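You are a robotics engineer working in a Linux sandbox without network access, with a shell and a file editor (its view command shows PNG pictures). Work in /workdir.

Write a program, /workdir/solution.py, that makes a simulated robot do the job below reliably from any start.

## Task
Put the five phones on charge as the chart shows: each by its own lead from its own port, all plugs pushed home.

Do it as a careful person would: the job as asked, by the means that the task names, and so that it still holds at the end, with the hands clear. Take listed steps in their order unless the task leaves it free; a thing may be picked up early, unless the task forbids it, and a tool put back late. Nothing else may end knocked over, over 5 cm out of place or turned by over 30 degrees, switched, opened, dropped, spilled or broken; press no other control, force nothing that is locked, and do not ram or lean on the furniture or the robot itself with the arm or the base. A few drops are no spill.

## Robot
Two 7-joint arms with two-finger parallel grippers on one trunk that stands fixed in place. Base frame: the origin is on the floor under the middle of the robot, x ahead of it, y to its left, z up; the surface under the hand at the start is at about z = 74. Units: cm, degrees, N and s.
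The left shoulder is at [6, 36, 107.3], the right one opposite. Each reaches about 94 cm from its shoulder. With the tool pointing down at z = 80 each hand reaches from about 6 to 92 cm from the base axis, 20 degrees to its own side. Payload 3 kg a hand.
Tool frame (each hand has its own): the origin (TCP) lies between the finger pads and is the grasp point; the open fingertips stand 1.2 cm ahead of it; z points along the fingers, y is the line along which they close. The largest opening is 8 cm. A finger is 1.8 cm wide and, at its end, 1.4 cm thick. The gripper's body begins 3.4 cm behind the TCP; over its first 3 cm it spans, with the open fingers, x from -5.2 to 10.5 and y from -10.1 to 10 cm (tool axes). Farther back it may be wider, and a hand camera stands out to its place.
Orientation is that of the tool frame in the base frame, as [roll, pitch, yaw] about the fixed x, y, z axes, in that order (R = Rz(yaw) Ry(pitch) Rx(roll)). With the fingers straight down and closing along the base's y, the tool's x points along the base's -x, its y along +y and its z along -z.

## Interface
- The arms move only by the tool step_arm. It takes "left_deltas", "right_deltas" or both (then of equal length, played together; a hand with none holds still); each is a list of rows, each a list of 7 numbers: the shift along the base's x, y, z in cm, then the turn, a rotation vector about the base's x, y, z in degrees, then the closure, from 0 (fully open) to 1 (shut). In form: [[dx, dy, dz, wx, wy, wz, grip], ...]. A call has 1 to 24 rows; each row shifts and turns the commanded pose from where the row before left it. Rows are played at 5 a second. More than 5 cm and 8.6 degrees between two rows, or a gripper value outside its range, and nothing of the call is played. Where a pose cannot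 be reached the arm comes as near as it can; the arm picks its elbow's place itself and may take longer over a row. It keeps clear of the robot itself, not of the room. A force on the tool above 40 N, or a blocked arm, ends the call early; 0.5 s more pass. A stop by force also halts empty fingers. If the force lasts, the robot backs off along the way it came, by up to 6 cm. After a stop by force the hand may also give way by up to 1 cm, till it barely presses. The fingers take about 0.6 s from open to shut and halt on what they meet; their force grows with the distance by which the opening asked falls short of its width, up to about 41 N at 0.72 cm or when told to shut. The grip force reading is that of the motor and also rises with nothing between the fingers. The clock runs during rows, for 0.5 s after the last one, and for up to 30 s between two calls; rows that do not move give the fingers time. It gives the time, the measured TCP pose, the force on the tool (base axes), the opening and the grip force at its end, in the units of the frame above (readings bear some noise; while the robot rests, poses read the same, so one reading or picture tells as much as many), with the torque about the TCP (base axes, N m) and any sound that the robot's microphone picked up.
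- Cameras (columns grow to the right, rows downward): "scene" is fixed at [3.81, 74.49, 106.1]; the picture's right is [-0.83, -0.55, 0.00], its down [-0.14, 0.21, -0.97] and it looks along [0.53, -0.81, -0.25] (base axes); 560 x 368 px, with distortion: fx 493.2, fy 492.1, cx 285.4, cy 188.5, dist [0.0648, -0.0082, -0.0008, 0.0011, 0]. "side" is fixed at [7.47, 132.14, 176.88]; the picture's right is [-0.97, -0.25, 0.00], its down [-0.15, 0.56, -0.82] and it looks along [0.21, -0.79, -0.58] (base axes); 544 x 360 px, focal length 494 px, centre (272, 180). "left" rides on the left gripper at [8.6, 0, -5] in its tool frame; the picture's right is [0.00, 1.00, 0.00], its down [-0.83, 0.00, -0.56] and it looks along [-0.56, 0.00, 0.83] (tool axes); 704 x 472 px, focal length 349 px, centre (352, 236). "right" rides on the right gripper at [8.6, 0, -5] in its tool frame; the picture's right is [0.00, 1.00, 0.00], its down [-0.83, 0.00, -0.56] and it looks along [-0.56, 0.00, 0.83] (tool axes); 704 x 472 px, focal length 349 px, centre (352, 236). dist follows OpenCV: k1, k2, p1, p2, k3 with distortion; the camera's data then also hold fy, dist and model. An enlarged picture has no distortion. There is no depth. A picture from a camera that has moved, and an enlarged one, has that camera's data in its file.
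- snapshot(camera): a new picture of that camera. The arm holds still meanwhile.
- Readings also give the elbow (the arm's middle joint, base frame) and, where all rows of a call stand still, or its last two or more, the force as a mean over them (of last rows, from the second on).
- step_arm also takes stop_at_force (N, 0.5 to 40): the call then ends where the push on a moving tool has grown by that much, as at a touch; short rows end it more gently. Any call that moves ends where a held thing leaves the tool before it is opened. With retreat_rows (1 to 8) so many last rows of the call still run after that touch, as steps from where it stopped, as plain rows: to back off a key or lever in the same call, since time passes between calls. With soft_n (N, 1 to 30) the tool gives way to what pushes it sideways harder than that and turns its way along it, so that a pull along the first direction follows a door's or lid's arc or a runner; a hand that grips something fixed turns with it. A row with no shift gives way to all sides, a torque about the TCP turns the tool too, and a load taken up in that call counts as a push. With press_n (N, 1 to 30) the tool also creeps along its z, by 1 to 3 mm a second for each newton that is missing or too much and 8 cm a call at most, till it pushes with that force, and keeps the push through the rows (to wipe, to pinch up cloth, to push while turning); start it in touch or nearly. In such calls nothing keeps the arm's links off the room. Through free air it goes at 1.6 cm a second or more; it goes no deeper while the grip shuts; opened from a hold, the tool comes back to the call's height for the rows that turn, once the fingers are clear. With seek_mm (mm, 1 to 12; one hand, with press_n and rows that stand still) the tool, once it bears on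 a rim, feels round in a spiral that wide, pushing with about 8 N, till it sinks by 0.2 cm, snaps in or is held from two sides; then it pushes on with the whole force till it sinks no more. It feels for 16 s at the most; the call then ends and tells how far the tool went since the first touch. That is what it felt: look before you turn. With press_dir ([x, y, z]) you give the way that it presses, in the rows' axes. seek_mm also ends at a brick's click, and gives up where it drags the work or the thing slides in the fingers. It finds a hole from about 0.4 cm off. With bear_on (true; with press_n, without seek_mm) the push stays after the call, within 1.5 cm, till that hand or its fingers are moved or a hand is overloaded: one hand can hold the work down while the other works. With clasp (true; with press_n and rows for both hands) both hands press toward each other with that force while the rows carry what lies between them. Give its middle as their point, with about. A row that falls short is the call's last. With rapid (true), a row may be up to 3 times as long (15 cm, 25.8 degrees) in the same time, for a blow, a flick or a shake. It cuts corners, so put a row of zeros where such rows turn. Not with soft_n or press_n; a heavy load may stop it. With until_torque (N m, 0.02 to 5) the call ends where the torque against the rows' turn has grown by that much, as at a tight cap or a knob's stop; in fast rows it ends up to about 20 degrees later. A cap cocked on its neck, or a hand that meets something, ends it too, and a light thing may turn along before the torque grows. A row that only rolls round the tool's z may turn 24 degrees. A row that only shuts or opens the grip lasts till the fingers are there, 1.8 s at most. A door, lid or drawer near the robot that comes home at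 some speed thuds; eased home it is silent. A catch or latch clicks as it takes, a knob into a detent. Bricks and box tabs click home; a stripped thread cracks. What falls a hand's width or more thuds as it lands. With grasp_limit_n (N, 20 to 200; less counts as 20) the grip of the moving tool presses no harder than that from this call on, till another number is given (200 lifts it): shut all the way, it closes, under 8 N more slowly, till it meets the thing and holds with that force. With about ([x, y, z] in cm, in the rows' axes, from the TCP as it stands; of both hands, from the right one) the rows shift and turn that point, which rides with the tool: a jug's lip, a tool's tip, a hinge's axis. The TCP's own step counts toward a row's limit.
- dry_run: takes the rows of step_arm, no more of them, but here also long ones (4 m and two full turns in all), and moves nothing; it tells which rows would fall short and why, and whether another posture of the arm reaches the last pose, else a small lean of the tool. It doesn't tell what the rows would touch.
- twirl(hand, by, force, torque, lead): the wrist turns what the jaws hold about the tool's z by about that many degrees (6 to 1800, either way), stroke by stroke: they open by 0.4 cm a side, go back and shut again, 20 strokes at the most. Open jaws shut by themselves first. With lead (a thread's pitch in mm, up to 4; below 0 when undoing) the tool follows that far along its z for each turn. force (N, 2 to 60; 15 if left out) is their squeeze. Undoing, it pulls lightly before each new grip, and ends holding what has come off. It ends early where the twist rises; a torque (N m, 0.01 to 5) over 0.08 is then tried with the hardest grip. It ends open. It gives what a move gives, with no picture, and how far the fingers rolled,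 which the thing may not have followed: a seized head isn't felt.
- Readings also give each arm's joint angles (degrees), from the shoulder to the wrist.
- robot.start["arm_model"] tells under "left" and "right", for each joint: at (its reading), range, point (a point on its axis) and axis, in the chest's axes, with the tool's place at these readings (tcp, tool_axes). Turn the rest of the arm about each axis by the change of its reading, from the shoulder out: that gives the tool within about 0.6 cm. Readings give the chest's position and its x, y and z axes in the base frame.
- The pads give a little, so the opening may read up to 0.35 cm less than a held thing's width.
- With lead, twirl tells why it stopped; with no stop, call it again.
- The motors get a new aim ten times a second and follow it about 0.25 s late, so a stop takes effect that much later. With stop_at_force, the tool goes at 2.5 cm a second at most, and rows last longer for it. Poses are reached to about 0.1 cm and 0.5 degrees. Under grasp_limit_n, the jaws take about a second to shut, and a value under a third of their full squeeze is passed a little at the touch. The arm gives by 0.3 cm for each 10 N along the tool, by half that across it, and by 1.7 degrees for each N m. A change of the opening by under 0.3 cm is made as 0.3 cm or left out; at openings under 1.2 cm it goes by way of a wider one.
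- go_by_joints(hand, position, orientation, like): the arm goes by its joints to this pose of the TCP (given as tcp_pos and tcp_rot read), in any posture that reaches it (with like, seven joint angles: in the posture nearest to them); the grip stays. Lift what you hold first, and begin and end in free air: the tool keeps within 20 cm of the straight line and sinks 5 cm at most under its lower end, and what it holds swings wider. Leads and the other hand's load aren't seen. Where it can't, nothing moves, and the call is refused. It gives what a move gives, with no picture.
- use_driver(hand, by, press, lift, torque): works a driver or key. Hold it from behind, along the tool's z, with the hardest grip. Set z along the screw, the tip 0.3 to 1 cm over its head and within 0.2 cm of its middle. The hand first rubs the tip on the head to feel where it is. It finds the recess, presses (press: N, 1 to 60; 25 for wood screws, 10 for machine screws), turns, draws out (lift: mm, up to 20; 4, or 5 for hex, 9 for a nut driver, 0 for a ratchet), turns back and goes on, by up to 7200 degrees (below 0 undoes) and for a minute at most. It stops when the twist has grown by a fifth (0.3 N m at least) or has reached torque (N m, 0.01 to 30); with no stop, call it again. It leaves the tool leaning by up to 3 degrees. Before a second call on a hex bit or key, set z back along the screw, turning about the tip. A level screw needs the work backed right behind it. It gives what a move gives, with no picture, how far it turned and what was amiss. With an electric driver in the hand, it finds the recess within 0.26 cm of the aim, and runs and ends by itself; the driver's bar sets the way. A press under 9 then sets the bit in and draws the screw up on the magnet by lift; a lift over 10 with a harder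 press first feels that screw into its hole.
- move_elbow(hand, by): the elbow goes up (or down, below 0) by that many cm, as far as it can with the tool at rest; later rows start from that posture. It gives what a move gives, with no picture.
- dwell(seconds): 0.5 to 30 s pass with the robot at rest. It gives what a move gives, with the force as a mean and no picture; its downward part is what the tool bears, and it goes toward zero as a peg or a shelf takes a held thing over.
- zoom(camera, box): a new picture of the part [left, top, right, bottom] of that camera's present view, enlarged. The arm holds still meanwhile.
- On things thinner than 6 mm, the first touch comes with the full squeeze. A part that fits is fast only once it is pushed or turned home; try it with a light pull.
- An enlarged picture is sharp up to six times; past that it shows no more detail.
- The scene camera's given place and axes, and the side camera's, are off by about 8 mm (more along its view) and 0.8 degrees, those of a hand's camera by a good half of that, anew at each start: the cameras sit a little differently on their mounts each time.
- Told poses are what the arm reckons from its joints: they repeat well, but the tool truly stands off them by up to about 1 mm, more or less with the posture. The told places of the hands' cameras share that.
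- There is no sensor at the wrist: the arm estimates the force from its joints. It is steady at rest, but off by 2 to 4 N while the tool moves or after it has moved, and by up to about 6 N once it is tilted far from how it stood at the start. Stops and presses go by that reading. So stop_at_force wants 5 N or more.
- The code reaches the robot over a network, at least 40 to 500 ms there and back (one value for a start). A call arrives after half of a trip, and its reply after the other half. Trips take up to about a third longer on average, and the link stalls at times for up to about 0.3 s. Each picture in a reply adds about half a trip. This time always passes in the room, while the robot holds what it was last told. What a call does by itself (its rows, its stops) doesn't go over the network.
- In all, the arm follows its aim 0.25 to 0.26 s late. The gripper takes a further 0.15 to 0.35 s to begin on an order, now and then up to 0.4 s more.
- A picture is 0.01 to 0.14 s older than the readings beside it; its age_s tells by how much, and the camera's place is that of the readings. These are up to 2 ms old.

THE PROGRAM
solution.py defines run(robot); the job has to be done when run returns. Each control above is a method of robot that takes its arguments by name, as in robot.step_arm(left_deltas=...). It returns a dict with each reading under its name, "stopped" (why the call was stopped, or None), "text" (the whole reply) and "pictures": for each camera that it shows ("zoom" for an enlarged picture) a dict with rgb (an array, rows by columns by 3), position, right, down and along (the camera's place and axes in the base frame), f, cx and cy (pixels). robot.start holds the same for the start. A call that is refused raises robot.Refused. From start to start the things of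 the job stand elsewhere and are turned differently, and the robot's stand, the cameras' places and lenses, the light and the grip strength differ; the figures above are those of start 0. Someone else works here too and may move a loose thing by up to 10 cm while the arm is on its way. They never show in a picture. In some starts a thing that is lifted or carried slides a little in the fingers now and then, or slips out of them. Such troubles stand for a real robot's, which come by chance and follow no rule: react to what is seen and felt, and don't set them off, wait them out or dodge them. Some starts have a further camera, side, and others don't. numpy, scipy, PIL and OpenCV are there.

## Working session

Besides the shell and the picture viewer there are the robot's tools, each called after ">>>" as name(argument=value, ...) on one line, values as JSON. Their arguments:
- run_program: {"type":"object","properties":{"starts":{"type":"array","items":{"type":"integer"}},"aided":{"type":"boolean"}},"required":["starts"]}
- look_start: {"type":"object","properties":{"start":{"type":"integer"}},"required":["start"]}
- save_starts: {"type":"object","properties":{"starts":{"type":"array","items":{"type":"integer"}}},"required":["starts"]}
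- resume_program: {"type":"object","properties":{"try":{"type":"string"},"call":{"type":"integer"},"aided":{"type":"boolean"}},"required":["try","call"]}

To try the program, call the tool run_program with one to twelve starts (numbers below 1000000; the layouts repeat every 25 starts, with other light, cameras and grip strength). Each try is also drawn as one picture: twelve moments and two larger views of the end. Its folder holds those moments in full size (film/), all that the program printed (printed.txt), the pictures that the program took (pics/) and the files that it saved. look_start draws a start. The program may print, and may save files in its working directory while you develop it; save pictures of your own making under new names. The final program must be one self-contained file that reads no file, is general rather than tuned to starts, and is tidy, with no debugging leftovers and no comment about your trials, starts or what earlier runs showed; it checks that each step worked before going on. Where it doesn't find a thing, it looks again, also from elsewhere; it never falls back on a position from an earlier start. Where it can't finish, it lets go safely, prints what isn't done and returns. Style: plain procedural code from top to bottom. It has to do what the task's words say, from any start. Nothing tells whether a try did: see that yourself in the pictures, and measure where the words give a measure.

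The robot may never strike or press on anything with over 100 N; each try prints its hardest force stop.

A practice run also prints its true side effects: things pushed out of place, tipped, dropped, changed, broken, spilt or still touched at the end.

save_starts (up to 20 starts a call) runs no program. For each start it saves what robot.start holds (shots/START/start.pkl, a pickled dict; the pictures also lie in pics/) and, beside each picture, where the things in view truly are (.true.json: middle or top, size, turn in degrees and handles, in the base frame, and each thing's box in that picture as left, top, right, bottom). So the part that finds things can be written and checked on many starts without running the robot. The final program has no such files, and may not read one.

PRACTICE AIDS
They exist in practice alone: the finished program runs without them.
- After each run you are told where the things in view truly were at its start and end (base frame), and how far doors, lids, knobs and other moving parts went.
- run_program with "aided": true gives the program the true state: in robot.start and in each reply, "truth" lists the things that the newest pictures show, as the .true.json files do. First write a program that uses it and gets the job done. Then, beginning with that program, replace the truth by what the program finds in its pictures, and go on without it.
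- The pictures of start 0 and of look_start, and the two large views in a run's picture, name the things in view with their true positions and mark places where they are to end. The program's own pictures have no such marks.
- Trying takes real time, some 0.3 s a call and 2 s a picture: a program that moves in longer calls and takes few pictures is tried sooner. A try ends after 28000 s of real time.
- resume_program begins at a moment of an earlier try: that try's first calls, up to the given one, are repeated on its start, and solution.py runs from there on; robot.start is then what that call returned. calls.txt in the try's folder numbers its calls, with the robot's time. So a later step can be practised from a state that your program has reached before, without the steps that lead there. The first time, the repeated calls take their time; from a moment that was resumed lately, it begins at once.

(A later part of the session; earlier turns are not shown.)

>>> run_program(starts=[1200,1301,1412,1515,1616,1721,1802,1923,2024,2114], aided=true)

```text
start 1200: the program ran to its end; ended at 457 s after 307 calls; force stops 1, the hardest at 40 N; side effects: none; picture: runs/018_start1200/film.png
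truly, at the start (base frame, cm): blue charging lead middle [52.0, 7.6, 74.2]; blue flat plug middle [50.7, -18.7, 74.4], turned 177.0 degrees; blue oval plug middle [53.3, 33.7, 74.4], turned -3.0 degrees; pink charging lead middle [55.3, -6.3, 74.2]; pink flat plug middle [54.8, 20.0, 74.4], turned 1.0 degrees; pink oval plug middle [55.8, -32.5, 74.4], turned -179.0 degrees; white charging lead middle [33.7, -3.3, 74.2]; white flat plug middle [36.2, -29.5, 74.4], turned -175.0 degrees; white oval plug middle [31.3, 22.8, 74.4], turned 5.0 degrees; orange charging lead middle [41.0, -19.9, 74.2]; orange flat plug middle [39.2, 6.4, 74.4], turned 4.0 degrees; orange oval plug middle [42.9, -46.0, 74.4], turned -176.0 degrees; green charging lead middle [31.9, -17.9, 74.2]; green flat plug middle [29.9, 8.3, 74.4], turned 10.0 degrees; green oval plug middle [32.2, -44.1, 74.4], turned 180.0 degrees; purple cased phone middle [63.8, -28.3, 77.2], turned -90.0 degrees
truly, at the end (base frame, cm): blue charging lead middle [43.6, 5.8, 75.3]; blue flat plug middle [55.3, 4.7, 77.2], turned -90.0 degrees; blue oval plug middle [55.2, 14.9, 77.2], turned -90.0 degrees; pink charging lead middle [43.0, -7.7, 75.0]; pink flat plug middle [55.3, 1.1, 77.2], turned -90.0 degrees; pink oval plug middle [55.2, -19.9, 77.2], turned -90.0 degrees; white charging lead middle [43.4, 8.5, 75.4]; white flat plug middle [55.3, -2.5, 77.2], turned -90.0 degrees; white oval plug middle [55.2, 23.3, 77.2], turned -90.0 degrees; orange charging lead middle [46.0, -17.1, 75.9]; orange flat plug middle [55.3, -6.1, 77.2], turned -90.0 degrees; orange oval plug middle [55.2, -36.7, 77.2], turned -90.0 degrees; green charging lead middle [45.1, -14.0, 75.6]; green flat plug middle [55.3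, -9.7, 77.2], turned -90.0 degrees; green oval plug middle [55.2, -28.2, 77.2], turned -90.0 degrees; purple cased phone middle [63.8, -28.2, 77.2], turned -90.0 degrees
seated 10 turns 16 t 456.6 real 814

start 1301: the program ran to its end; ended at 490 s after 339 calls; force stops 0; side effects: none; picture: runs/018_start1301/film.png
truly, at the start (base frame, cm): blue charging lead middle [55.5, 9.1, 74.2]; blue flat plug middle [57.2, -17.1, 74.4], turned -177.0 degrees; blue oval plug middle [54.7, 35.3, 74.4], turned 3.0 degrees; pink charging lead middle [48.8, -3.6, 74.2]; pink flat plug middle [47.5, 22.6, 74.4], turned 3.0 degrees; pink oval plug middle [50.1, -29.8, 74.4], turned -177.0 degrees; white charging lead middle [33.7, 18.3, 74.2]; white flat plug middle [35.9, -7.9, 74.4], turned -174.0 degrees; white oval plug middle [31.9, 44.5, 74.4], turned 4.0 degrees; orange charging lead middle [42.3, 1.1, 74.2]; orange flat plug middle [41.6, 27.4, 74.4], turned 2.0 degrees; orange oval plug middle [43.1, -25.1, 74.4], turned -178.0 degrees; green charging lead middle [33.9, -4.3, 74.2]; green flat plug middle [33.0, 22.0, 74.4], turned 1.0 degrees; green oval plug middle [35.0, -30.5, 74.4], turned -178.0 degrees; yellow cased phone middle [63.8, -9.9, 77.2], turned -90.0 degrees
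truly, at the end (base frame, cm): blue charging lead middle [43.3, 23.2, 75.4]; blue flat plug middle [55.3, 14.7, 77.2], turned -90.0 degrees; blue oval plug middle [55.2, 25.0, 77.2], turned -91.0 degrees; pink charging lead middle [42.9, -1.5, 75.2]; pink flat plug middle [55.3, 11.1, 77.2], turned -90.0 degrees; pink oval plug middle [55.2, -9.9, 77.2], turned -90.0 degrees; white charging lead middle [42.9, 21.1, 75.3]; white flat plug middle [55.3, 7.5, 77.2], turned -90.0 degrees; white oval plug middle [55.2, 33.3, 77.2], turned -90.0 degrees; orange charging lead middle [43.7, -11.0, 75.6]; orange flat plug middle [55.3, 3.9, 77.2], turned -90.0 degrees; orange oval plug middle [55.2, -26.7, 77.2], turned -90.0 degrees; green charging lead middle [42.5, -10.1, 75.3]; green flat plug middle [55.3, 0.3, 77.2], turned -90.0 degrees; green oval plug middle [55.2, -18.2, 77.2], turned -90.0 degrees; teal cased phone middle [63.8, 24.9, 77.2], turned -90.0 degrees
seated 10 turns 17 t 490.0 real 876

start 1412: the program ran to its end; ended at 558 s after 350 calls; force stops 1, the hardest at 40 N; side effects: none; picture: runs/018_start1412/film.png
truly, at the start (base frame, cm): blue charging lead middle [59.0, -5.7, 74.2]; blue flat plug middle [59.2, -32.0, 74.4], turned -180.0 degrees; blue oval plug middle [58.9, 20.4, 74.4], turned 0.0 degrees; pink charging lead middle [53.2, -6.4, 74.3]; pink flat plug middle [53.7, 19.9, 74.4], turned -2.0 degrees; pink oval plug middle [53.2, -32.6, 74.5], turned 179.0 degrees; white charging lead middle [39.9, -1.2, 74.5]; white flat plug middle [38.4, -26.4, 74.8], turned 151.0 degrees; white oval plug middle [37.4, 24.8, 74.5], turned 4.0 degrees; orange charging lead middle [55.2, -15.4, 74.3]; orange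 flat plug middle [60.5, 10.3, 74.5], turned -16.0 degrees; orange oval plug middle [50.5, -41.2, 74.4], turned 169.0 degrees; green charging lead middle [39.2, -9.7, 74.3]; green flat plug middle [36.4, 16.3, 74.6], turned 13.0 degrees; green oval plug middle [40.9, -35.6, 74.4], turned -173.0 degrees; teal cased phone middle [68.8, 14.9, 77.2], turned -90.0 degrees
truly, at the end (base frame, cm): blue charging lead middle [50.7, 4.6, 75.5]; blue flat plug middle [60.3, 4.7, 77.2], turned -90.0 degrees; blue oval plug middle [60.2, 15.0, 77.2], turned -90.0 degrees; pink charging lead middle [47.5, -10.3, 75.2]; pink flat plug middle [60.3, 1.1, 77.2], turned -90.0 degrees; pink oval plug middle [60.2, -19.9, 77.2], turned -90.0 degrees; white charging lead middle [48.2, 8.9, 75.3]; white flat plug middle [60.3, -2.5, 77.2], turned -90.0 degrees; white oval plug middle [60.2, 23.3, 77.2], turned -90.0 degrees; orange charging lead middle [48.9, -20.4, 75.2]; orange flat plug middle [60.3, -6.1, 77.2], turned -90.0 degrees; orange oval plug middle [60.2, -36.7, 77.2], turned -90.0 degrees; green charging lead middle [49.4, -13.8, 75.6]; green flat plug middle [60.3, -9.7, 77.1], turned -91.0 degrees; green oval plug middle [60.2, -28.2, 77.2], turned -90.0 degrees; purple cased phone middle [68.8, -28.3, 77.2], turned -90.0 degrees
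seated 10 turns 19 t 557.4 real 935

start 1515: the program ran to its end; ended at 1468 s after 941 calls; force stops 6, the hardest at 40 N; side effects: none; picture: runs/018_start1515/film.png
truly, at the start (base frame, cm): blue charging lead middle [50.5, -19.7, 74.2]; blue flat plug middle [51.9, -46.0, 74.4], turned -177.0 degrees; blue oval plug middle [49.1, 6.4, 74.4], turned 3.0 degrees; pink charging lead middle [40.8, -3.3, 74.2]; pink flat plug middle [39.4, 23.0, 74.4], turned 3.0 degrees; pink oval plug middle [43.6, -29.2, 74.4], turned -167.0 degrees; white charging lead middle [41.9, -16.3, 74.3]; white flat plug middle [40.7, -42.5, 74.4], turned -175.0 degrees; white oval plug middle [43.9, 9.8, 74.4], turned -4.0 degrees; orange charging lead middle [47.5, -5.1, 74.2]; orange flat plug middle [46.4, 21.1, 74.4], turned 3.0 degrees; orange oval plug middle [48.8, -31.3, 74.4], turned -177.0 degrees; green charging lead middle [32.4, -25.4, 74.2]; green flat plug middle [29.0, 0.6, 74.4], turned 8.0 degrees; green oval plug middle [36.0, -51.4, 74.4], turned -172.0 degrees; teal cased phone middle [58.8, 9.9, 77.2], turned -90.0 degrees
truly, at the end (base frame, cm): blue charging lead middle [35.1, 1.5, 75.0]; blue flat plug middle [50.3, -0.3, 77.2], turned -91.0 degrees; blue oval plug middle [38.7, 17.1, 74.5], turned -87.0 degrees; pink charging lead middle [37.5, -0.8, 75.0]; pink flat plug middle [50.2, -3.7, 77.2], turned -95.0 degrees; pink oval plug middle [41.0, -0.8, 74.5], turned -144.0 degrees; white charging lead middle [34.1, 7.0, 74.7]; white flat plug middle [40.7, -5.1, 74.6], turned -67.0 degrees; white oval plug middle [50.1, 18.4, 77.2], turned -91.0 degrees; orange charging lead middle [41.6, -21.5, 75.5]; orange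 flat plug middle [50.3, -11.0, 77.1], turned -92.0 degrees; orange oval plug middle [50.2, -41.4, 77.2], turned -96.0 degrees; green charging lead middle [31.9, -13.3, 74.7]; green flat plug middle [50.3, -14.7, 77.2], turned -90.0 degrees; green oval plug middle [25.2, -30.9, 74.4], turned -170.0 degrees; purple cased phone middle [58.8, -33.3, 77.2], turned -90.0 degrees
Not done: the oval plug of the blue lead is not in its socket.
Not done: the oval plug of the pink lead is not in its socket.
Not done: the flat plug of the white lead is not in its socket.
Not done: the oval plug of the green lead is not in its socket.
seated 6 turns 60 t 1468.2 real 2617

start 1616: the program ran to its end; ended at 545 s after 346 calls; force stops 0; side effects: none; picture: runs/018_start1616/film.png
truly, at the start (base frame, cm): blue charging lead middle [51.3, 7.5, 74.2]; blue flat plug middle [50.2, -18.7, 74.4], turned 178.0 degrees; blue oval plug middle [52.4, 33.7, 74.4], turned -2.0 degrees; pink charging lead middle [59.5, -3.9, 74.2]; pink flat plug middle [58.2, 22.2, 74.4], turned -1.0 degrees; pink oval plug middle [61.4, -29.9, 74.4], turned -177.0 degrees; white charging lead middle [38.4, -2.7, 74.2]; white flat plug middle [35.3, -28.8, 74.4], turned 173.0 degrees; white oval plug middle [41.6, 23.3, 74.4], turned -7.0 degrees; orange charging lead middle [56.4, -13.5, 74.3]; orange flat plug middle [62.0, 12.2, 74.4], turned -14.0 degrees; orange oval plug middle [51.8, -39.3, 74.4], turned 170.0 degrees; green charging lead middle [42.9, -4.3, 74.2]; green flat plug middle [45.5, 21.8, 74.4], turned -6.0 degrees; green oval plug middle [40.4, -30.4, 74.4], turned 174.0 degrees; purple cased phone middle [68.8, -28.3, 77.2], turned -90.0 degrees
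truly, at the end (base frame, cm): blue charging lead middle [47.8, 7.2, 75.4]; blue flat plug middle [60.3, 4.7, 77.2], turned -90.0 degrees; blue oval plug middle [60.2, 14.9, 77.2], turned -90.0 degrees; pink charging lead middle [47.5, -9.6, 75.1]; pink flat plug middle [60.3, 1.1, 77.2], turned -90.0 degrees; pink oval plug middle [60.2, -19.8, 77.2], turned -90.0 degrees; white charging lead middle [47.9, 10.2, 75.3]; white flat plug middle [60.3, -2.5, 77.2], turned -90.0 degrees; white oval plug middle [60.2, 23.3, 77.2], turned -90.0 degrees; orange charging lead middle [49.1, -20.3, 75.2]; orange flat plug middle [60.3, -6.1, 77.2], turned -90.0 degrees; orange oval plug middle [60.2, -36.7, 77.2], turned -90.0 degrees; green charging lead middle [50.2, -12.8, 75.8]; green flat plug middle [60.2, -9.6, 77.2], turned -93.0 degrees; green oval plug middle [60.2, -28.3, 77.2], turned -90.0 degrees; purple cased phone middle [68.8, -28.3, 77.2], turned -90.0 degrees
seated 10 turns 18 t 544.2 real 876

start 1721: the program ran to its end; ended at 497 s after 279 calls; force stops 1, the hardest at 40 N; side effects: none; picture: runs/018_start1721/film.png
truly, at the start (base frame, cm): blue charging lead middle [61.9, 7.4, 74.3]; blue flat plug middle [57.6, -18.5, 74.5], turned 168.0 degrees; blue oval plug middle [65.4, 33.4, 74.4], turned -7.0 degrees; pink charging lead middle [69.5, -12.0, 74.2]; pink flat plug middle [68.5, 14.3, 74.4], turned 2.0 degrees; pink oval plug middle [70.5, -38.1, 74.4], turned -178.0 degrees; white charging lead middle [46.3, -3.5, 74.2]; white flat plug middle [45.2, -29.7, 74.4], turned 178.0 degrees; white oval plug middle [47.5, 22.7, 74.4], turned -3.0 degrees; orange charging lead middle [58.6, -7.0, 74.2];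 orange flat plug middle [57.3, 19.2, 74.4], turned 4.0 degrees; orange oval plug middle [60.4, -33.2, 74.4], turned -177.0 degrees; green charging lead middle [52.2, -20.3, 74.3]; green flat plug middle [45.6, 5.1, 74.5], turned 16.0 degrees; green oval plug middle [58.2, -45.8, 74.4], turned -167.0 degrees; teal cased phone middle [78.8, 14.9, 77.2], turned -90.0 degrees
truly, at the end (base frame, cm): blue charging lead middle [58.9, 6.3, 75.1]; blue flat plug middle [70.3, 4.7, 77.1], turned -89.0 degrees; blue oval plug middle [70.2, 14.9, 77.2], turned -90.0 degrees; pink charging lead middle [57.6, -10.8, 75.0]; pink flat plug middle [70.3, 1.1, 77.2], turned -90.0 degrees; pink oval plug middle [70.2, -19.8, 77.2], turned -90.0 degrees; white charging lead middle [59.9, 6.2, 75.7]; white flat plug middle [70.3, -2.5, 77.2], turned 90.0 degrees; white oval plug middle [70.2, 23.3, 77.2], turned 90.0 degrees; orange charging lead middle [61.7, -16.5, 76.1]; orange flat plug middle [70.3, -6.1, 77.2], turned -90.0 degrees; orange oval plug middle [70.2, -36.6, 77.2], turned -90.0 degrees; green charging lead middle [59.9, -14.7, 75.3]; green flat plug middle [70.3, -9.6, 77.1], turned -90.0 degrees; green oval plug middle [70.2, -28.3, 77.2], turned -90.0 degrees; purple cased phone middle [78.9, -28.3, 77.2], turned -90.0 degrees
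seated 10 turns 13 t 496.2 real 804

start 1802: the program ran to its end; ended at 1089 s after 649 calls; force stops 2, the hardest at 40 N; side effects: pressed on wallx- with the arm or base; picture: runs/018_start1802/film.png
truly, at the start (base frame, cm): blue charging lead middle [42.9, 13.2, 74.2]; blue flat plug middle [48.7, -12.5, 74.4], turned -167.0 degrees; blue oval plug middle [37.2, 38.7, 74.4], turned 13.0 degrees; pink charging lead middle [45.9, -3.7, 74.2]; pink flat plug middle [44.5, 22.6, 74.4], turned 3.0 degrees; pink oval plug middle [47.3, -29.8, 74.4], turned -177.0 degrees; white charging lead middle [36.3, 2.2, 74.3]; white flat plug middle [36.8, -24.0, 74.4], turned -179.0 degrees; white oval plug middle [36.2, 28.3, 74.4], turned 0.0 degrees; orange charging lead middle [37.1, -6.2, 74.2]; orange flat plug middle [34.6, 19.9, 74.4], turned 4.0 degrees; orange oval plug middle [39.9, -32.2, 74.4], turned -174.0 degrees; green charging lead middle [29.8, 0.3, 74.2]; green flat plug middle [29.2, 26.6, 74.4], turned 2.0 degrees; green oval plug middle [30.6, -25.9, 74.4], turned -179.0 degrees; red cased phone middle [58.8, 28.3, 77.2], turned -90.0 degrees
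truly, at the end (base frame, cm): blue charging lead middle [39.3, 8.8, 75.3]; blue flat plug middle [50.3, 9.7, 77.2], turned -90.0 degrees; blue oval plug middle [50.2, 19.9, 77.2], turned -90.0 degrees; pink charging lead middle [37.5, -2.8, 75.1]; pink flat plug middle [50.2, 6.2, 77.2], turned -93.0 degrees; pink oval plug middle [50.2, -14.9, 77.2], turned -90.0 degrees; white charging lead middle [38.7, 12.8, 75.3]; white flat plug middle [50.3, 2.5, 77.2], turned -90.0 degrees; white oval plug middle [50.2, 28.3, 77.2], turned -90.0 degrees; orange charging lead middle [40.9, -12.4, 75.8]; orange flat plug middle [50.3, -1.1, 77.1], turned -90.0 degrees; orange oval plug middle [50.2, -31.7, 77.2], turned -90.0 degrees; green charging lead middle [36.3, -5.7, 75.1]; green flat plug middle [28.0, 18.8, 74.4], turned 14.0 degrees; green oval plug middle [50.2, -23.4, 77.2], turned -90.0 degrees; teal cased phone middle [58.8, 19.9, 77.2], turned -90.0 degrees
Not done: the oval plug of the pink lead is not in its socket.
Not done: the flat plug of the green lead is not in its socket.
seated 8 turns 46 t 1088.3 real 1748

start 1923: the program ran to its end; ended at 676 s after 411 calls; force stops 1, the hardest at 40 N; side effects: none; picture: runs/018_start1923/film.png
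truly, at the start (base frame, cm): blue charging lead middle [47.1, 4.9, 74.2]; blue flat plug middle [47.3, -21.1, 74.4], turned 170.0 degrees; blue oval plug middle [46.5, 31.0, 74.4], turned 1.0 degrees; pink charging lead middle [49.1, 15.0, 74.3]; pink flat plug middle [51.4, 40.9, 74.4], turned -7.0 degrees; pink oval plug middle [44.2, -10.3, 74.4], turned 167.0 degrees; white charging lead middle [30.2, 17.5, 74.2]; white flat plug middle [33.4, -8.6, 74.4], turned -174.0 degrees; white oval plug middle [27.5, 43.6, 74.4], turned 5.0 degrees; orange charging lead middle [34.9, 14.4, 74.2]; orange flat plug middle [32.5, 40.5, 74.4], turned 5.0 degrees; orange oval plug middle [37.4, -11.7, 74.4], turned -175.0 degrees; green charging lead middle [31.3, -4.1, 74.2]; green flat plug middle [27.4, 21.9, 74.4], turned 9.0 degrees; green oval plug middle [35.5, -29.9, 74.4], turned -171.0 degrees; red cased phone middle [58.8, 38.3, 77.2], turned -90.0 degrees
truly, at the end (base frame, cm): blue charging lead middle [38.5, 20.1, 75.3]; blue flat plug middle [50.3, 19.7, 77.2], turned -90.0 degrees; blue oval plug middle [50.2, 29.9, 77.2], turned -90.0 degrees; pink charging lead middle [37.6, 5.6, 75.2]; pink flat plug middle [50.3, 16.1, 77.2], turned -90.0 degrees; pink oval plug middle [50.2, -4.9, 77.2], turned -90.0 degrees; white charging lead middle [32.3, 21.7, 74.9]; white flat plug middle [50.3, 12.5, 77.2], turned -90.0 degrees; white oval plug middle [27.5, 44.7, 74.4], turned 1.0 degrees; orange charging lead middle [41.0, -2.4, 75.8]; orange flat plug middle [50.3, 8.9, 77.2], turned -90.0 degrees; orange oval plug middle [50.2, -21.7, 77.2], turned -90.0 degrees; green charging lead middle [32.6, -0.9, 74.8]; green flat plug middle [27.2, 22.8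, 74.4], turned 11.0 degrees; green oval plug middle [50.2, -13.3, 77.2], turned -90.0 degrees; teal cased phone middle [58.8, 29.9, 77.2], turned -90.0 degrees
Not done: the oval plug of the white lead is not in its socket.
Not done: the flat plug of the green lead is not in its socket.
seated 8 turns 34 t 675.0 real 891

start 2024: the program ran to its end; ended at 535 s after 362 calls; force stops 2, the hardest at 40 N; side effects: none; picture: runs/018_start2024/film.png
truly, at the start (base frame, cm): blue charging lead middle [43.9, 10.4, 74.3]; blue flat plug middle [46.6, -15.6, 74.4], turned -172.0 degrees; blue oval plug middle [41.8, 36.3, 74.4], turned 4.0 degrees; pink charging lead middle [43.9, 5.8, 74.3]; pink flat plug middle [46.1, 31.6, 74.4], turned 4.0 degrees; pink oval plug middle [42.9, -20.0, 74.5], turned -170.0 degrees; white charging lead middle [28.2, 7.5, 74.3]; white flat plug middle [31.7, -18.3, 74.4], turned -168.0 degrees; white oval plug middle [26.3, 33.6, 74.4], turned 8.0 degrees; orange charging lead middle [43.3, -10.5, 74.2]; orange flat plug middle [47.2, 15.4, 74.4], turned -1.0 degrees; orange oval plug middle [39.6, -36.4, 74.4], turned 170.0 degrees; green charging lead middle [31.7, 1.8, 74.2]; green flat plug middle [35.8, 27.2, 74.4], turned -8.0 degrees; green oval plug middle [28.2, -23.1, 74.4], turned -168.0 degrees; teal cased phone middle [58.8, 24.9, 77.2], turned -90.0 degrees
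truly, at the end (base frame, cm): blue charging lead middle [39.9, 14.2, 75.5]; blue flat plug middle [50.3, 14.7, 77.2], turned -90.0 degrees; blue oval plug middle [50.2, 24.9, 77.2], turned -90.0 degrees; pink charging lead middle [41.1, 0.3, 75.3]; pink flat plug middle [50.2, 11.0, 77.2], turned -88.0 degrees; pink oval plug middle [50.2, -9.9, 77.2], turned -90.0 degrees; white charging lead middle [30.0, 15.2, 74.9]; white flat plug middle [50.3, 7.5, 77.2], turned -90.0 degrees; white oval plug middle [26.3, 36.0, 74.4], turned -16.0 degrees; orange charging lead middle [39.3, -9.9, 75.0]; orange flat plug middle [50.3, 3.9, 77.2], turned -90.0 degrees; orange oval plug middle [50.2, -26.7, 77.2], turned -90.0 degrees; green charging lead middle [33.1, -4.0, 74.8]; green flat plug middle [50.3, 0.3, 77.2], turned -90.0 degrees; green oval plug middle [28.1, -25.5, 74.4], turned 175.0 degrees; purple cased phone middle [58.8, -18.3, 77.2], turned -90.0 degrees
Not done: the oval plug of the white lead is not in its socket.
Not done: the oval plug of the green lead is not in its socket.
seated 8 turns 34 t 534.5 real 764

start 2114: the program ran to its end; ended at 442 s after 312 calls; force stops 0; side effects: none; picture: runs/018_start2114/film.png
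truly, at the start (base frame, cm): blue charging lead middle [52.7, -3.3, 74.2]; blue flat plug middle [48.9, -29.2, 74.4], turned 172.0 degrees; blue oval plug middle [56.2, 22.6, 74.4], turned -8.0 degrees; pink charging lead middle [49.3, 9.2, 74.3]; pink flat plug middle [45.1, 34.8, 74.4], turned 12.0 degrees; pink oval plug middle [57.1, -15.6, 74.4], turned -158.0 degrees; white charging lead middle [41.3, 11.4, 74.3]; white flat plug middle [42.5, -14.8, 74.5], turned 179.0 degrees; white oval plug middle [40.4, 37.6, 74.4], turned 2.0 degrees; orange charging lead middle [42.1, -2.2, 74.2]; orange flat plug middle [43.4, 24.0, 74.4], turned -3.0 degrees; orange oval plug middle [41.0, -28.2, 74.4], turned 178.0 degrees; green charging lead middle [37.1, -3.9, 74.2]; green flat plug middle [36.7, 22.4, 74.4], turned 1.0 degrees; green oval plug middle [37.6, -30.1, 74.4], turned -179.0 degrees; teal cased phone middle [68.8, 24.9, 77.2], turned -90.0 degrees
truly, at the end (base frame, cm): blue charging lead middle [48.9, 14.2, 75.5]; blue flat plug middle [60.2, 14.6, 77.2], turned -86.0 degrees; blue oval plug middle [60.2, 24.9, 77.2], turned -90.0 degrees; pink charging lead middle [48.0, 1.7, 75.2]; pink flat plug middle [60.3, 11.1, 77.2], turned -90.0 degrees; pink oval plug middle [60.2, -9.9, 77.2], turned -90.0 degrees; white charging lead middle [48.3, 18.5, 75.3]; white flat plug middle [60.2, 7.6, 77.2], turned -94.0 degrees; white oval plug middle [60.2, 33.4, 77.2], turned -90.0 degrees; orange charging lead middle [49.9, -8.1, 75.6]; orange flat plug middle [60.3, 3.9, 77.2], turned -90.0 degrees; orange oval plug middle [60.2, -26.6, 77.2], turned -90.0 degrees; green charging lead middle [49.7, -3.7, 75.7]; green flat plug middle [60.3, 0.3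, 77.2], turned -90.0 degrees; green oval plug middle [60.2, -18.3, 77.2], turned -90.0 degrees; teal cased phone middle [68.8, 24.9, 77.2], turned -90.0 degrees
seated 10 turns 15 t 441.6 real 755
```

```bash
cd /workdir; python3 sumry.py 'runs/01[78]_*'
```

```text
018_start1200 seated 10 t 457 grip 40.1  gFr@22:h-# oFl@45:h+ DRAGp@66:hook DRAGp@77:hook! DRAGp@88:hook DRAGp@98:hook pFl@108:h+ bOl@128:h+ wOl@148:hh+ bFr@173:h+ wFr@194:h+ DRAGp@216:hook DRAGp@227:pinch pOr@241:h+ gOr@263:h+ oOr@285:h+
018_start1301 seated 10 t 490 grip 32.4  gFl@22:h+ oFl@43:h+ pFl@64:hAL pFl@85:h+ DRAGb@106:hook DRAGb@116:hook DRAGb@126:hook wOl@136:h+ bOl@157:h+ DRAGb@177:pinch<pop>s bOl@192:h+ bFl@213:h+ wFl@234:h+ pOr@255:hAL pOr@276:h+ gOr@297:h+ oOr@318:h+
018_start1412 seated 10 t 557 grip 29.5  gFl@22:h+ DRAGo@43:hook DRAGo@53:pinch! DRAGo@68:pinch pFl@81:h+ DRAGo@101:pinch DRAGo@114:pinch DRAGb@129:pinch bOl@142:h+ wOl@162:h+ oFr@183: DRAGo@191:pinch DRAGb@207:hook bFr@219:h+ oFr@240:h+ wFr@262:h+ pOr@284:h+ gOr@306:h+ oOr@328:h+
018_start1515 seated 6 t 1468 grip 32.4  gFr@22:h+ oFl@44:h+ pFl@64:h+ DRAGb@85:hook bOl@96:h+ DRAGw@119:pinch<pop> bOl@132:h+ wOl@152:h+ DRAGb@173:hook bFr@184:F DRAGb@207:pinch! DRAGw@223:pinch DRAGw@239:pinch wFl@255:nFs DRAGw@274:pinch DRAGb@289:pinch wOl@301:h-# DRAGb@324:pinch DRAGw@336:pinch DRAGb@348:pinch bFr@362: DRAGw@374:pinch DRAGb@386:pinch<pop><pop, pop> DRAGw@401:pinch<pop> oFr@416:h+ DRAGb@438:pinch wOl@454:h+ DRAGw@474:pinch DRAGb@489:pinch pOr@505:h+ bFr@527:hh<pop>AL DRAGp@554:pinch DRAGp@567:pinch gOr@581:sesese gOr@588:sesese gOr@595:sesese oOr@602:h+ wFr@624: DRAGb@636:pinch DRAGp@650:pinch!<pop><pop> pFl@665:h+ DRAGo@686:pinch oOr@700:h+ bFr@722: gOr@734:sesese DRAGw@741:pinch DRAGp@755:pinch DRAGb@769:pinch! gOr@783:sesese wFr@790:hnF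 DRAGp@813:pinch! bFl@825:h-# gOr@847:sesese wFr@854:!F DRAGp@875:pinch gOr@889:sesese pOr@896:n!F gOr@914:sesese pOr@921: gOr@934:sesese
018_start1616 seated 10 t 544 grip 34.9  gFl@22:h+ DRAGo@43:hook DRAGo@54:hook oFl@65:L pFl@80:h+ oFl@100:h+ bOl@121:h+ wOl@142:h-=+ bFr@171: DRAGb@183:pinch bFr@197: wFr@209:hh+ DRAGb@235:pinch bFr@246:h+ DRAGp@268:pinch pOr@282:h+ gOr@303:h+ oOr@325:h+
018_start1721 seated 10 t 496 grip 45.8  gFr@22:h-# oFl@45:h-# DRAGp@67:hook pFl@77:h+ bOl@97:h+ wOl@118:hh+ bFr@143:h-# wFr@166:h+ DRAGp@188:hook DRAGp@199:pinch! pOr@214:h+ gOr@235:h+ oOr@257:h+
018_start1802 seated 8 t 1088 grip 39.9  gFl@22:sesese gFl@28:sesee gFl@34:sesese oFl@40:h+ pFl@61:! DRAGp@71:pinch pFl@85:h+ gFl@105:sesee gFl@111:sesee bOl@117:h+ gFl@138:sesese wOl@144:h+ gFl@165:sesese DRAGb@171:pinchs bFr@185:L bFr@201:h+! gFl@223:sesee DRAGw@229:pinch DRAGw@243:pinch wFr@257:h+ gFl@278:sesese pOr@284:h+ gOr@304:!se!s!! DRAGo@310:pinchss DRAGo@325:pinch DRAGo@337:pinch DRAGo@352:pinch DRAGo@364:pinch<pop> DRAGo@378:pinch oFr@391:h-# DRAGw@413:pinch DRAGw@425:pinch<pop> DRAGp@439:pinch DRAGp@451:pinch DRAGg@463:pinch gOr@477:h+ oOr@501:h+ wFr@522:nF DRAGp@540:pinch DRAGw@552:pinch DRAGp@563:pinch wFr@576:h+ DRAGp@597:pinch DRAGp@609:pinch DRAGp@621:pinch DRAGp@635:pinch
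018_start1923 seated 8 t 675 grip 29.9  gFl@22:sesee gFl@29:sesee gFl@36:sesee DRAGo@43:pinch! DRAGo@58:pinch oFl@73:h+ DRAGp@95:hook DRAGp@106:pinch pFl@120:h+ gFl@141:sesee gFl@148:sesee bOl@155:h+ gFl@176:sesee DRAGw@183:pinchseseee wOl@191:sesese wOl@198:sesese gFl@205:sesee wOl@212:sesese DRAGb@219:pinch bFl@233:h+ gFl@255:sesee DRAGw@262:pinchseseee wFl@270:h+ gFl@292:sesee DRAGw@299:pinchseseese DRAGw@307:pinchseseese pOr@315:h+ gOr@335:!! gOr@341:!! gOr@347:!! DRAGw@353:pinch!!sse oOr@361:h+ gOr@382:h+ DRAGw@403:pinchseseese
018_start2024 seated 8 t 534 grip 24.9  gFl@22:h+ DRAGo@46:hook! oFl@56: DRAGo@66:pinch pFl@78:h+ oFl@98:h-#! bOl@119:h+ wOl@140:sesese wOl@146:sesese wOl@152:sesese wOl@158:sesese bFr@164:h-# wOl@186:!sese wFr@192:!! wFr@198:!! wFr@204:!! wOl@210:!sese wFr@216:!! wOl@222:!sese wFr@228:!! pOr@234:h+ gOr@254:!! gOr@260:!! gOr@266:!! wOl@272:!sese oOr@278:!h+ wFr@299:h+ gOr@320:!! wOl@326:!sese gOr@332:!! gOr@338:!! gOr@344:!! gOr@350:!! gOr@356:!!
018_start2114 seated 10 t 442 grip 37.8  gFl@22:h+ oFl@43:h+ pFl@64:h+ bOl@85:h+ wOl@105:h+ DRAGw@127:pinch DRAGw@141:pinch DRAGw@155:pinch bFr@169:h+ wOl@191:hhAL wOl@217:h+ DRAGp@237:pinch pOr@250:h+ gOr@270:h+ oOr@291:h+
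```

```bash
cd /workdir && ls && wc -l src/*.py dev.py build.py && cat src/a_head.py src/b_motion.py
```

```text
an1.py
an2.py
an3.py
an4.py
an5.py
base.py
build.py
dev.py
exp1.py
exp2.py
geo.py
ih0.py
ih1.py
ih2.py
ih3.py
lay.py
log.txt
mont.py
ov.py
pics
pk.py
runs
shots
solution.py
spy.py
src
start0
sumry.py
t1.py
tr.py
view
  133 src/a_head.py
   92 src/b_motion.py
  164 src/c_fixed.py
  130 src/d_leads.py
   71 src/d_plug_in_hand.py
  142 src/e_survey.py
  346 src/f_handle.py
   87 src/g_run.py
   83 dev.py
   17 build.py
 1265 total
"""Puts five phones on charge as the chart shows. Units: cm, degrees, N; base frame."""
from collections import Counter
from types import SimpleNamespace

import cv2
import numpy as np
from scipy.ndimage import distance_transform_edt, median_filter
from scipy.optimize import linear_sum_assignment
from scipy.spatial.transform import Rotation

HANDS = ("left", "right")
SIDE = {"left": 1, "right": -1}
UP = np.array([0.0, 0.0, 1.0])

# The robot's hand, in its tool frame.
CAMERA_AT = np.array([8.6, 0.0, -5.05])
CAMERA_AXES = np.array([[0.0, 1.0, 0.0], [-0.8276, 0.0, -0.5613], [-0.5613, 0.0, 0.8276]])
SIGHT_LINE = np.array([-0.8, 0.0, 1.0, 0.0, 0.0, 0.0])
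AXES = ("right", "down", "along")
TIP = 1.2
FULL_OPENING = 8.0
FINGER = ((0.0, 1.43), (1.8, 1.6), (2.5, 2.1), (3.5, 2.6), (4.6, 2.6))
SHOULDER, REACH = (6.0, 36.0), 80.0
PAD_DEPTH, PAD_EDGE_DEPTH, PAD_EDGE_DROP = 10.12, 9.6, 3.18

# The things of the job.
TABLE = 74.0
SOCKET_Z = TABLE + 3.2
PHONE_TOP = TABLE + 3.9
CHARGER_TOP = TABLE + 5.4
PORT_PITCH = 3.6
CABLE = 0.38
BODY, BEVEL, CORNER = 2.4, 0.08, 0.26
SLEEVE, SLEEVE_RADIUS = 0.9, 0.235
PLUG_SCORE = 1.7
PLUGS = {"flat": dict(width=1.6, height=0.9, nose=0.9, held=1.485, hole=(1.34, 0.58), rim=0.06),
         "oval": dict(width=1.3, height=0.8, nose=0.7, held=1.19, hole=(0.98, 0.40), rim=0.06)}

# The way of working.
GRIP_BACK = 0.2
CARRY_Z = TABLE + 6.8
HOOK_PITCH = 22.0
TRIES = 9
PROBES = ((0, 0.02), (0, 0.17), (0, -0.13), (0.12, 0.02), (-0.12, 0.02), (0, 0.32), (0, -0.28))

# Colours as (lightness, red against green, blue against yellow), in log ratios to the table top.
LEAD_TONES = {"blue": (0.04, -0.26, 0.60), "pink": (0.18, 0.28, 0.11), "white": (0.38, -0.04, 0.12),
              "orange": (-0.23, 0.55, -0.95), "green": (-0.09, -0.58, 0.23)}
PHONE_TONES = {"red": (-0.7, 0.99, -0.53), "teal": (-0.55, -0.95, 0.59), "yellow": (-0.35, 0.14, -1.31),
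               "purple": (-0.55, 0.30, 0.67), "grey": (-0.13, -0.06, 0.17)}


# ---------------------------------------------------------------- geometry

def heading(yaw):
    return np.array([np.cos(np.radians(yaw)), np.sin(np.radians(yaw)), 0.0])


def bearing(vector):
    return float(np.degrees(np.arctan2(vector[1], vector[0])))


def wrap(angle):
    return (angle + 180.0) % 360.0 - 180.0


def turned(yaw=0.0, pitch=0.0, roll=0.0):
    """Rotation of a thing whose x points along yaw and rises by pitch."""
    return Rotation.from_euler("xyz", [roll, -pitch, yaw], degrees=True)


def hand_turn(yaw=0.0, pitch=0.0, roll=0.0):
    """Tool rotation with the fingers down and the camera looking along yaw, turned as in turned()."""
    return turned(yaw, pitch, roll) * Rotation.from_euler("xyz", [180, 0, 180], degrees=True)


def pose_at(place, yaw=0.0, pitch=0.0, roll=0.0):
    """A pose, of a hand or of a plug: [x, y, z, yaw, pitch, roll]."""
    return np.array([*place, yaw, pitch, roll], float)


def raised(pose, z):
    return np.array([pose[0], pose[1], z, *pose[3:]])


def camera_over(place, pitch=-34.0):
    """Hand pose that puts its camera at place; by default the camera looks straight down."""
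    return pose_at(np.asarray(place, float) - hand_turn(0.0, pitch).apply(CAMERA_AT), 0.0, pitch)


def project(pic, points):
    offset = np.asarray(points, float) - pic["position"]
    depth = np.maximum(offset @ pic["along"], 1e-3)
    return np.stack([pic["cx"] + pic["f"] * (offset @ pic["right"]) / depth,
                     pic["cy"] + pic["f"] * (offset @ pic["down"]) / depth], -1)


def sample(image, pixels):
    """Image values at the given [column, row] places; nan outside the picture."""
    flat = np.asarray(pixels, np.float32).reshape(-1, 2)
    rows = np.zeros((-(-len(flat) // 1024) * 1024, 2), np.float32)
    rows[:len(flat)] = flat
    values = cv2.remap(image.astype(np.float32), rows.reshape(-1, 1024, 2), None, cv2.INTER_LINEAR,
                       borderMode=cv2.BORDER_CONSTANT, borderValue=(np.nan,) * 4)
    return values.reshape(len(rows), -1)[:len(flat)].reshape(np.shape(pixels)[:-1] + image.shape[2:])


def grid_points(xs, ys, z):
    x, y = np.meshgrid(xs, ys, indexing="ij")
    return np.dstack([x, y, np.full_like(x, z)])


def tones(rgb, table_rgb):
    ratio = np.log((np.asarray(rgb, np.float32) + 4) / (np.asarray(table_rgb, np.float32) + 4))
    red, green, blue = ratio[..., 0], ratio[..., 1], ratio[..., 2]
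    return np.stack([(red + green + blue) / 3, red - green, blue - (red + green) / 2], -1)


def ramp(value, low, high):
    return np.clip((value - low) / (high - low), 0.0, 1.0)


def hue_share(tone, wanted, spread=22.0):
    """How much of the wanted colour a pixel holds: 0 for the table or another hue, 1 for all of it."""
    strength = np.hypot(tone[..., 1], tone[..., 2]) / np.hypot(wanted[1], wanted[2])
    off = wrap(np.degrees(np.arctan2(tone[..., 2], tone[..., 1]) - np.arctan2(wanted[2], wanted[1])))
    return np.nan_to_num(np.minimum(strength, 1.0) * ramp(np.abs(off), spread + 6, spread - 6))


def table_colour(pic, near, far):
    """Colour of the table top between two values of x, below the camera."""
    strip = grid_points(np.linspace(near, far, 30), pic["position"][1] + np.linspace(-14, 14, 60), TABLE)
    return np.nanmedian(sample(pic["rgb"], project(pic, strip)).reshape(-1, 3), axis=0)


# ---------------------------------------------------------------- moving and looking

def tool_pose(place, turn):
    roll, drop, yaw = (turn * hand_turn().inv()).as_euler("xyz", degrees=True)
    return pose_at(place, yaw, -drop, roll)


def hand_pose(job, hand):
    return tool_pose(job.reading[hand + "_tcp_pos"],
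                     Rotation.from_euler("xyz", job.reading[hand + "_tcp_rot"], degrees=True))


def rows_through(job, hand, goals, pace, swing):
    """Rows that take a hand through the goal poses, at most pace cm and swing degrees each."""
    rows, start = [], hand_pose(job, hand)
    for goal in goals:
        count = max(np.linalg.norm(goal[:3] - start[:3]) / pace, np.abs(goal[3:] - start[3:]).sum() / swing, 1)
        way = np.linspace(start, goal, int(np.ceil(count)) + 1)
        for a, b in zip(way, way[1:]):
            turn = (hand_turn(*b[3:]) * hand_turn(*a[3:]).inv()).as_rotvec(degrees=True)
            rows.append([float(value) for value in (*(b[:3] - a[:3]), *turn, job.closure[hand])])
        start = goal
    return rows


def still_row(job, hand):
    return [0.0] * 6 + [float(job.closure[hand])]


def play(job, rows, **options):
    """Plays the hands' rows together; True unless a call was stopped."""
    count = max(map(len, rows.values()))
    rows = {hand: own + [still_row(job, hand)] * (count - len(own)) for hand, own in rows.items()}
    for first in range(0, count, 24):
        job.reading = job.robot.step_arm(**{hand + "_deltas": own[first:first + 24] for hand, own in rows.items()},
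                                         **options)
        if job.reading["stopped"]:
            return False
    return True


def move(job, hand, *goals, pace=4.5, **options):
    """Moves a hand through the goal poses; True if it stands at the last one."""
    if not play(job, {hand: rows_through(job, hand, goals, pace, 8.4)}, **options):
        return False
    miss = hand_pose(job, hand) - goals[-1]
    return np.linalg.norm(miss[:3]) < 0.5 and np.abs(miss[3:]).max() < 3.0


def move_both(job, goals):
    return play(job, {hand: rows_through(job, hand, goals[hand], 4.5, 8.4) for hand in goals})


def shift(job, hand, way, pace, **options):
    """Shifts a hand in a straight line from where it stands; True unless the call was stopped."""
    return move(job, hand, hand_pose(job, hand) + np.r_[way, 0, 0, 0], pace=pace, **options)


def set_opening(job, hand, opening):
    """Opens or shuts the fingers where they are; gives the opening that they come to."""
    job.closure[hand] = 1.0 - opening / FULL_OPENING
    play(job, {hand: [still_row(job, hand)]})
    return job.reading[hand + "_gripper_width"]


def picture(job, hand, held=False):
    """A picture of a hand's camera with its mount error taken out; with held, enlarged about the fingertips."""
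    if held:
        f, cx, cy = (job.lens[hand][key] for key in ("f", "cx", "cy"))
        box = [int(value) for value in (cx - 0.42 * f, cy + 0.11 * f, cx + 0.42 * f, cy + 0.67 * f)]
        pic = job.robot.zoom(camera=hand, box=box)["pictures"]["zoom"]
    else:
        pic = job.robot.snapshot(camera=hand)["pictures"][hand]
    turn = Rotation.from_matrix(np.array([pic[axis] for axis in AXES]).T @ CAMERA_AXES)
    pose = tool_pose(pic["position"] - turn.apply(CAMERA_AT), turn)
    return corrected(dict(pic, table=job.table[hand], pose=pose), job.mount[hand])


def corrected(pic, error):
    right, down, along = (np.asarray(pic[axis], float) for axis in AXES)
    return dict(pic, position=pic["position"] + error[0] * right + error[1] * down + error[2] * along,
                right=right + error[3] * down, down=down - error[3] * right, along=along)


def pad_pictures(job, hand):
    """Enlarged pictures of a hand's two open pads."""
    f, cx, cy = (job.lens[hand][key] for key in ("f", "cx", "cy"))
    boxes = [[cx + middle * f - 0.26 * f, cy + 0.24 * f, cx + middle * f + 0.26 * f, cy + 0.59 * f]
             for middle in (-0.42, 0.42)]
    return [job.robot.zoom(camera=hand, box=[int(value) for value in box])["pictures"]["zoom"] for box in boxes]
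```

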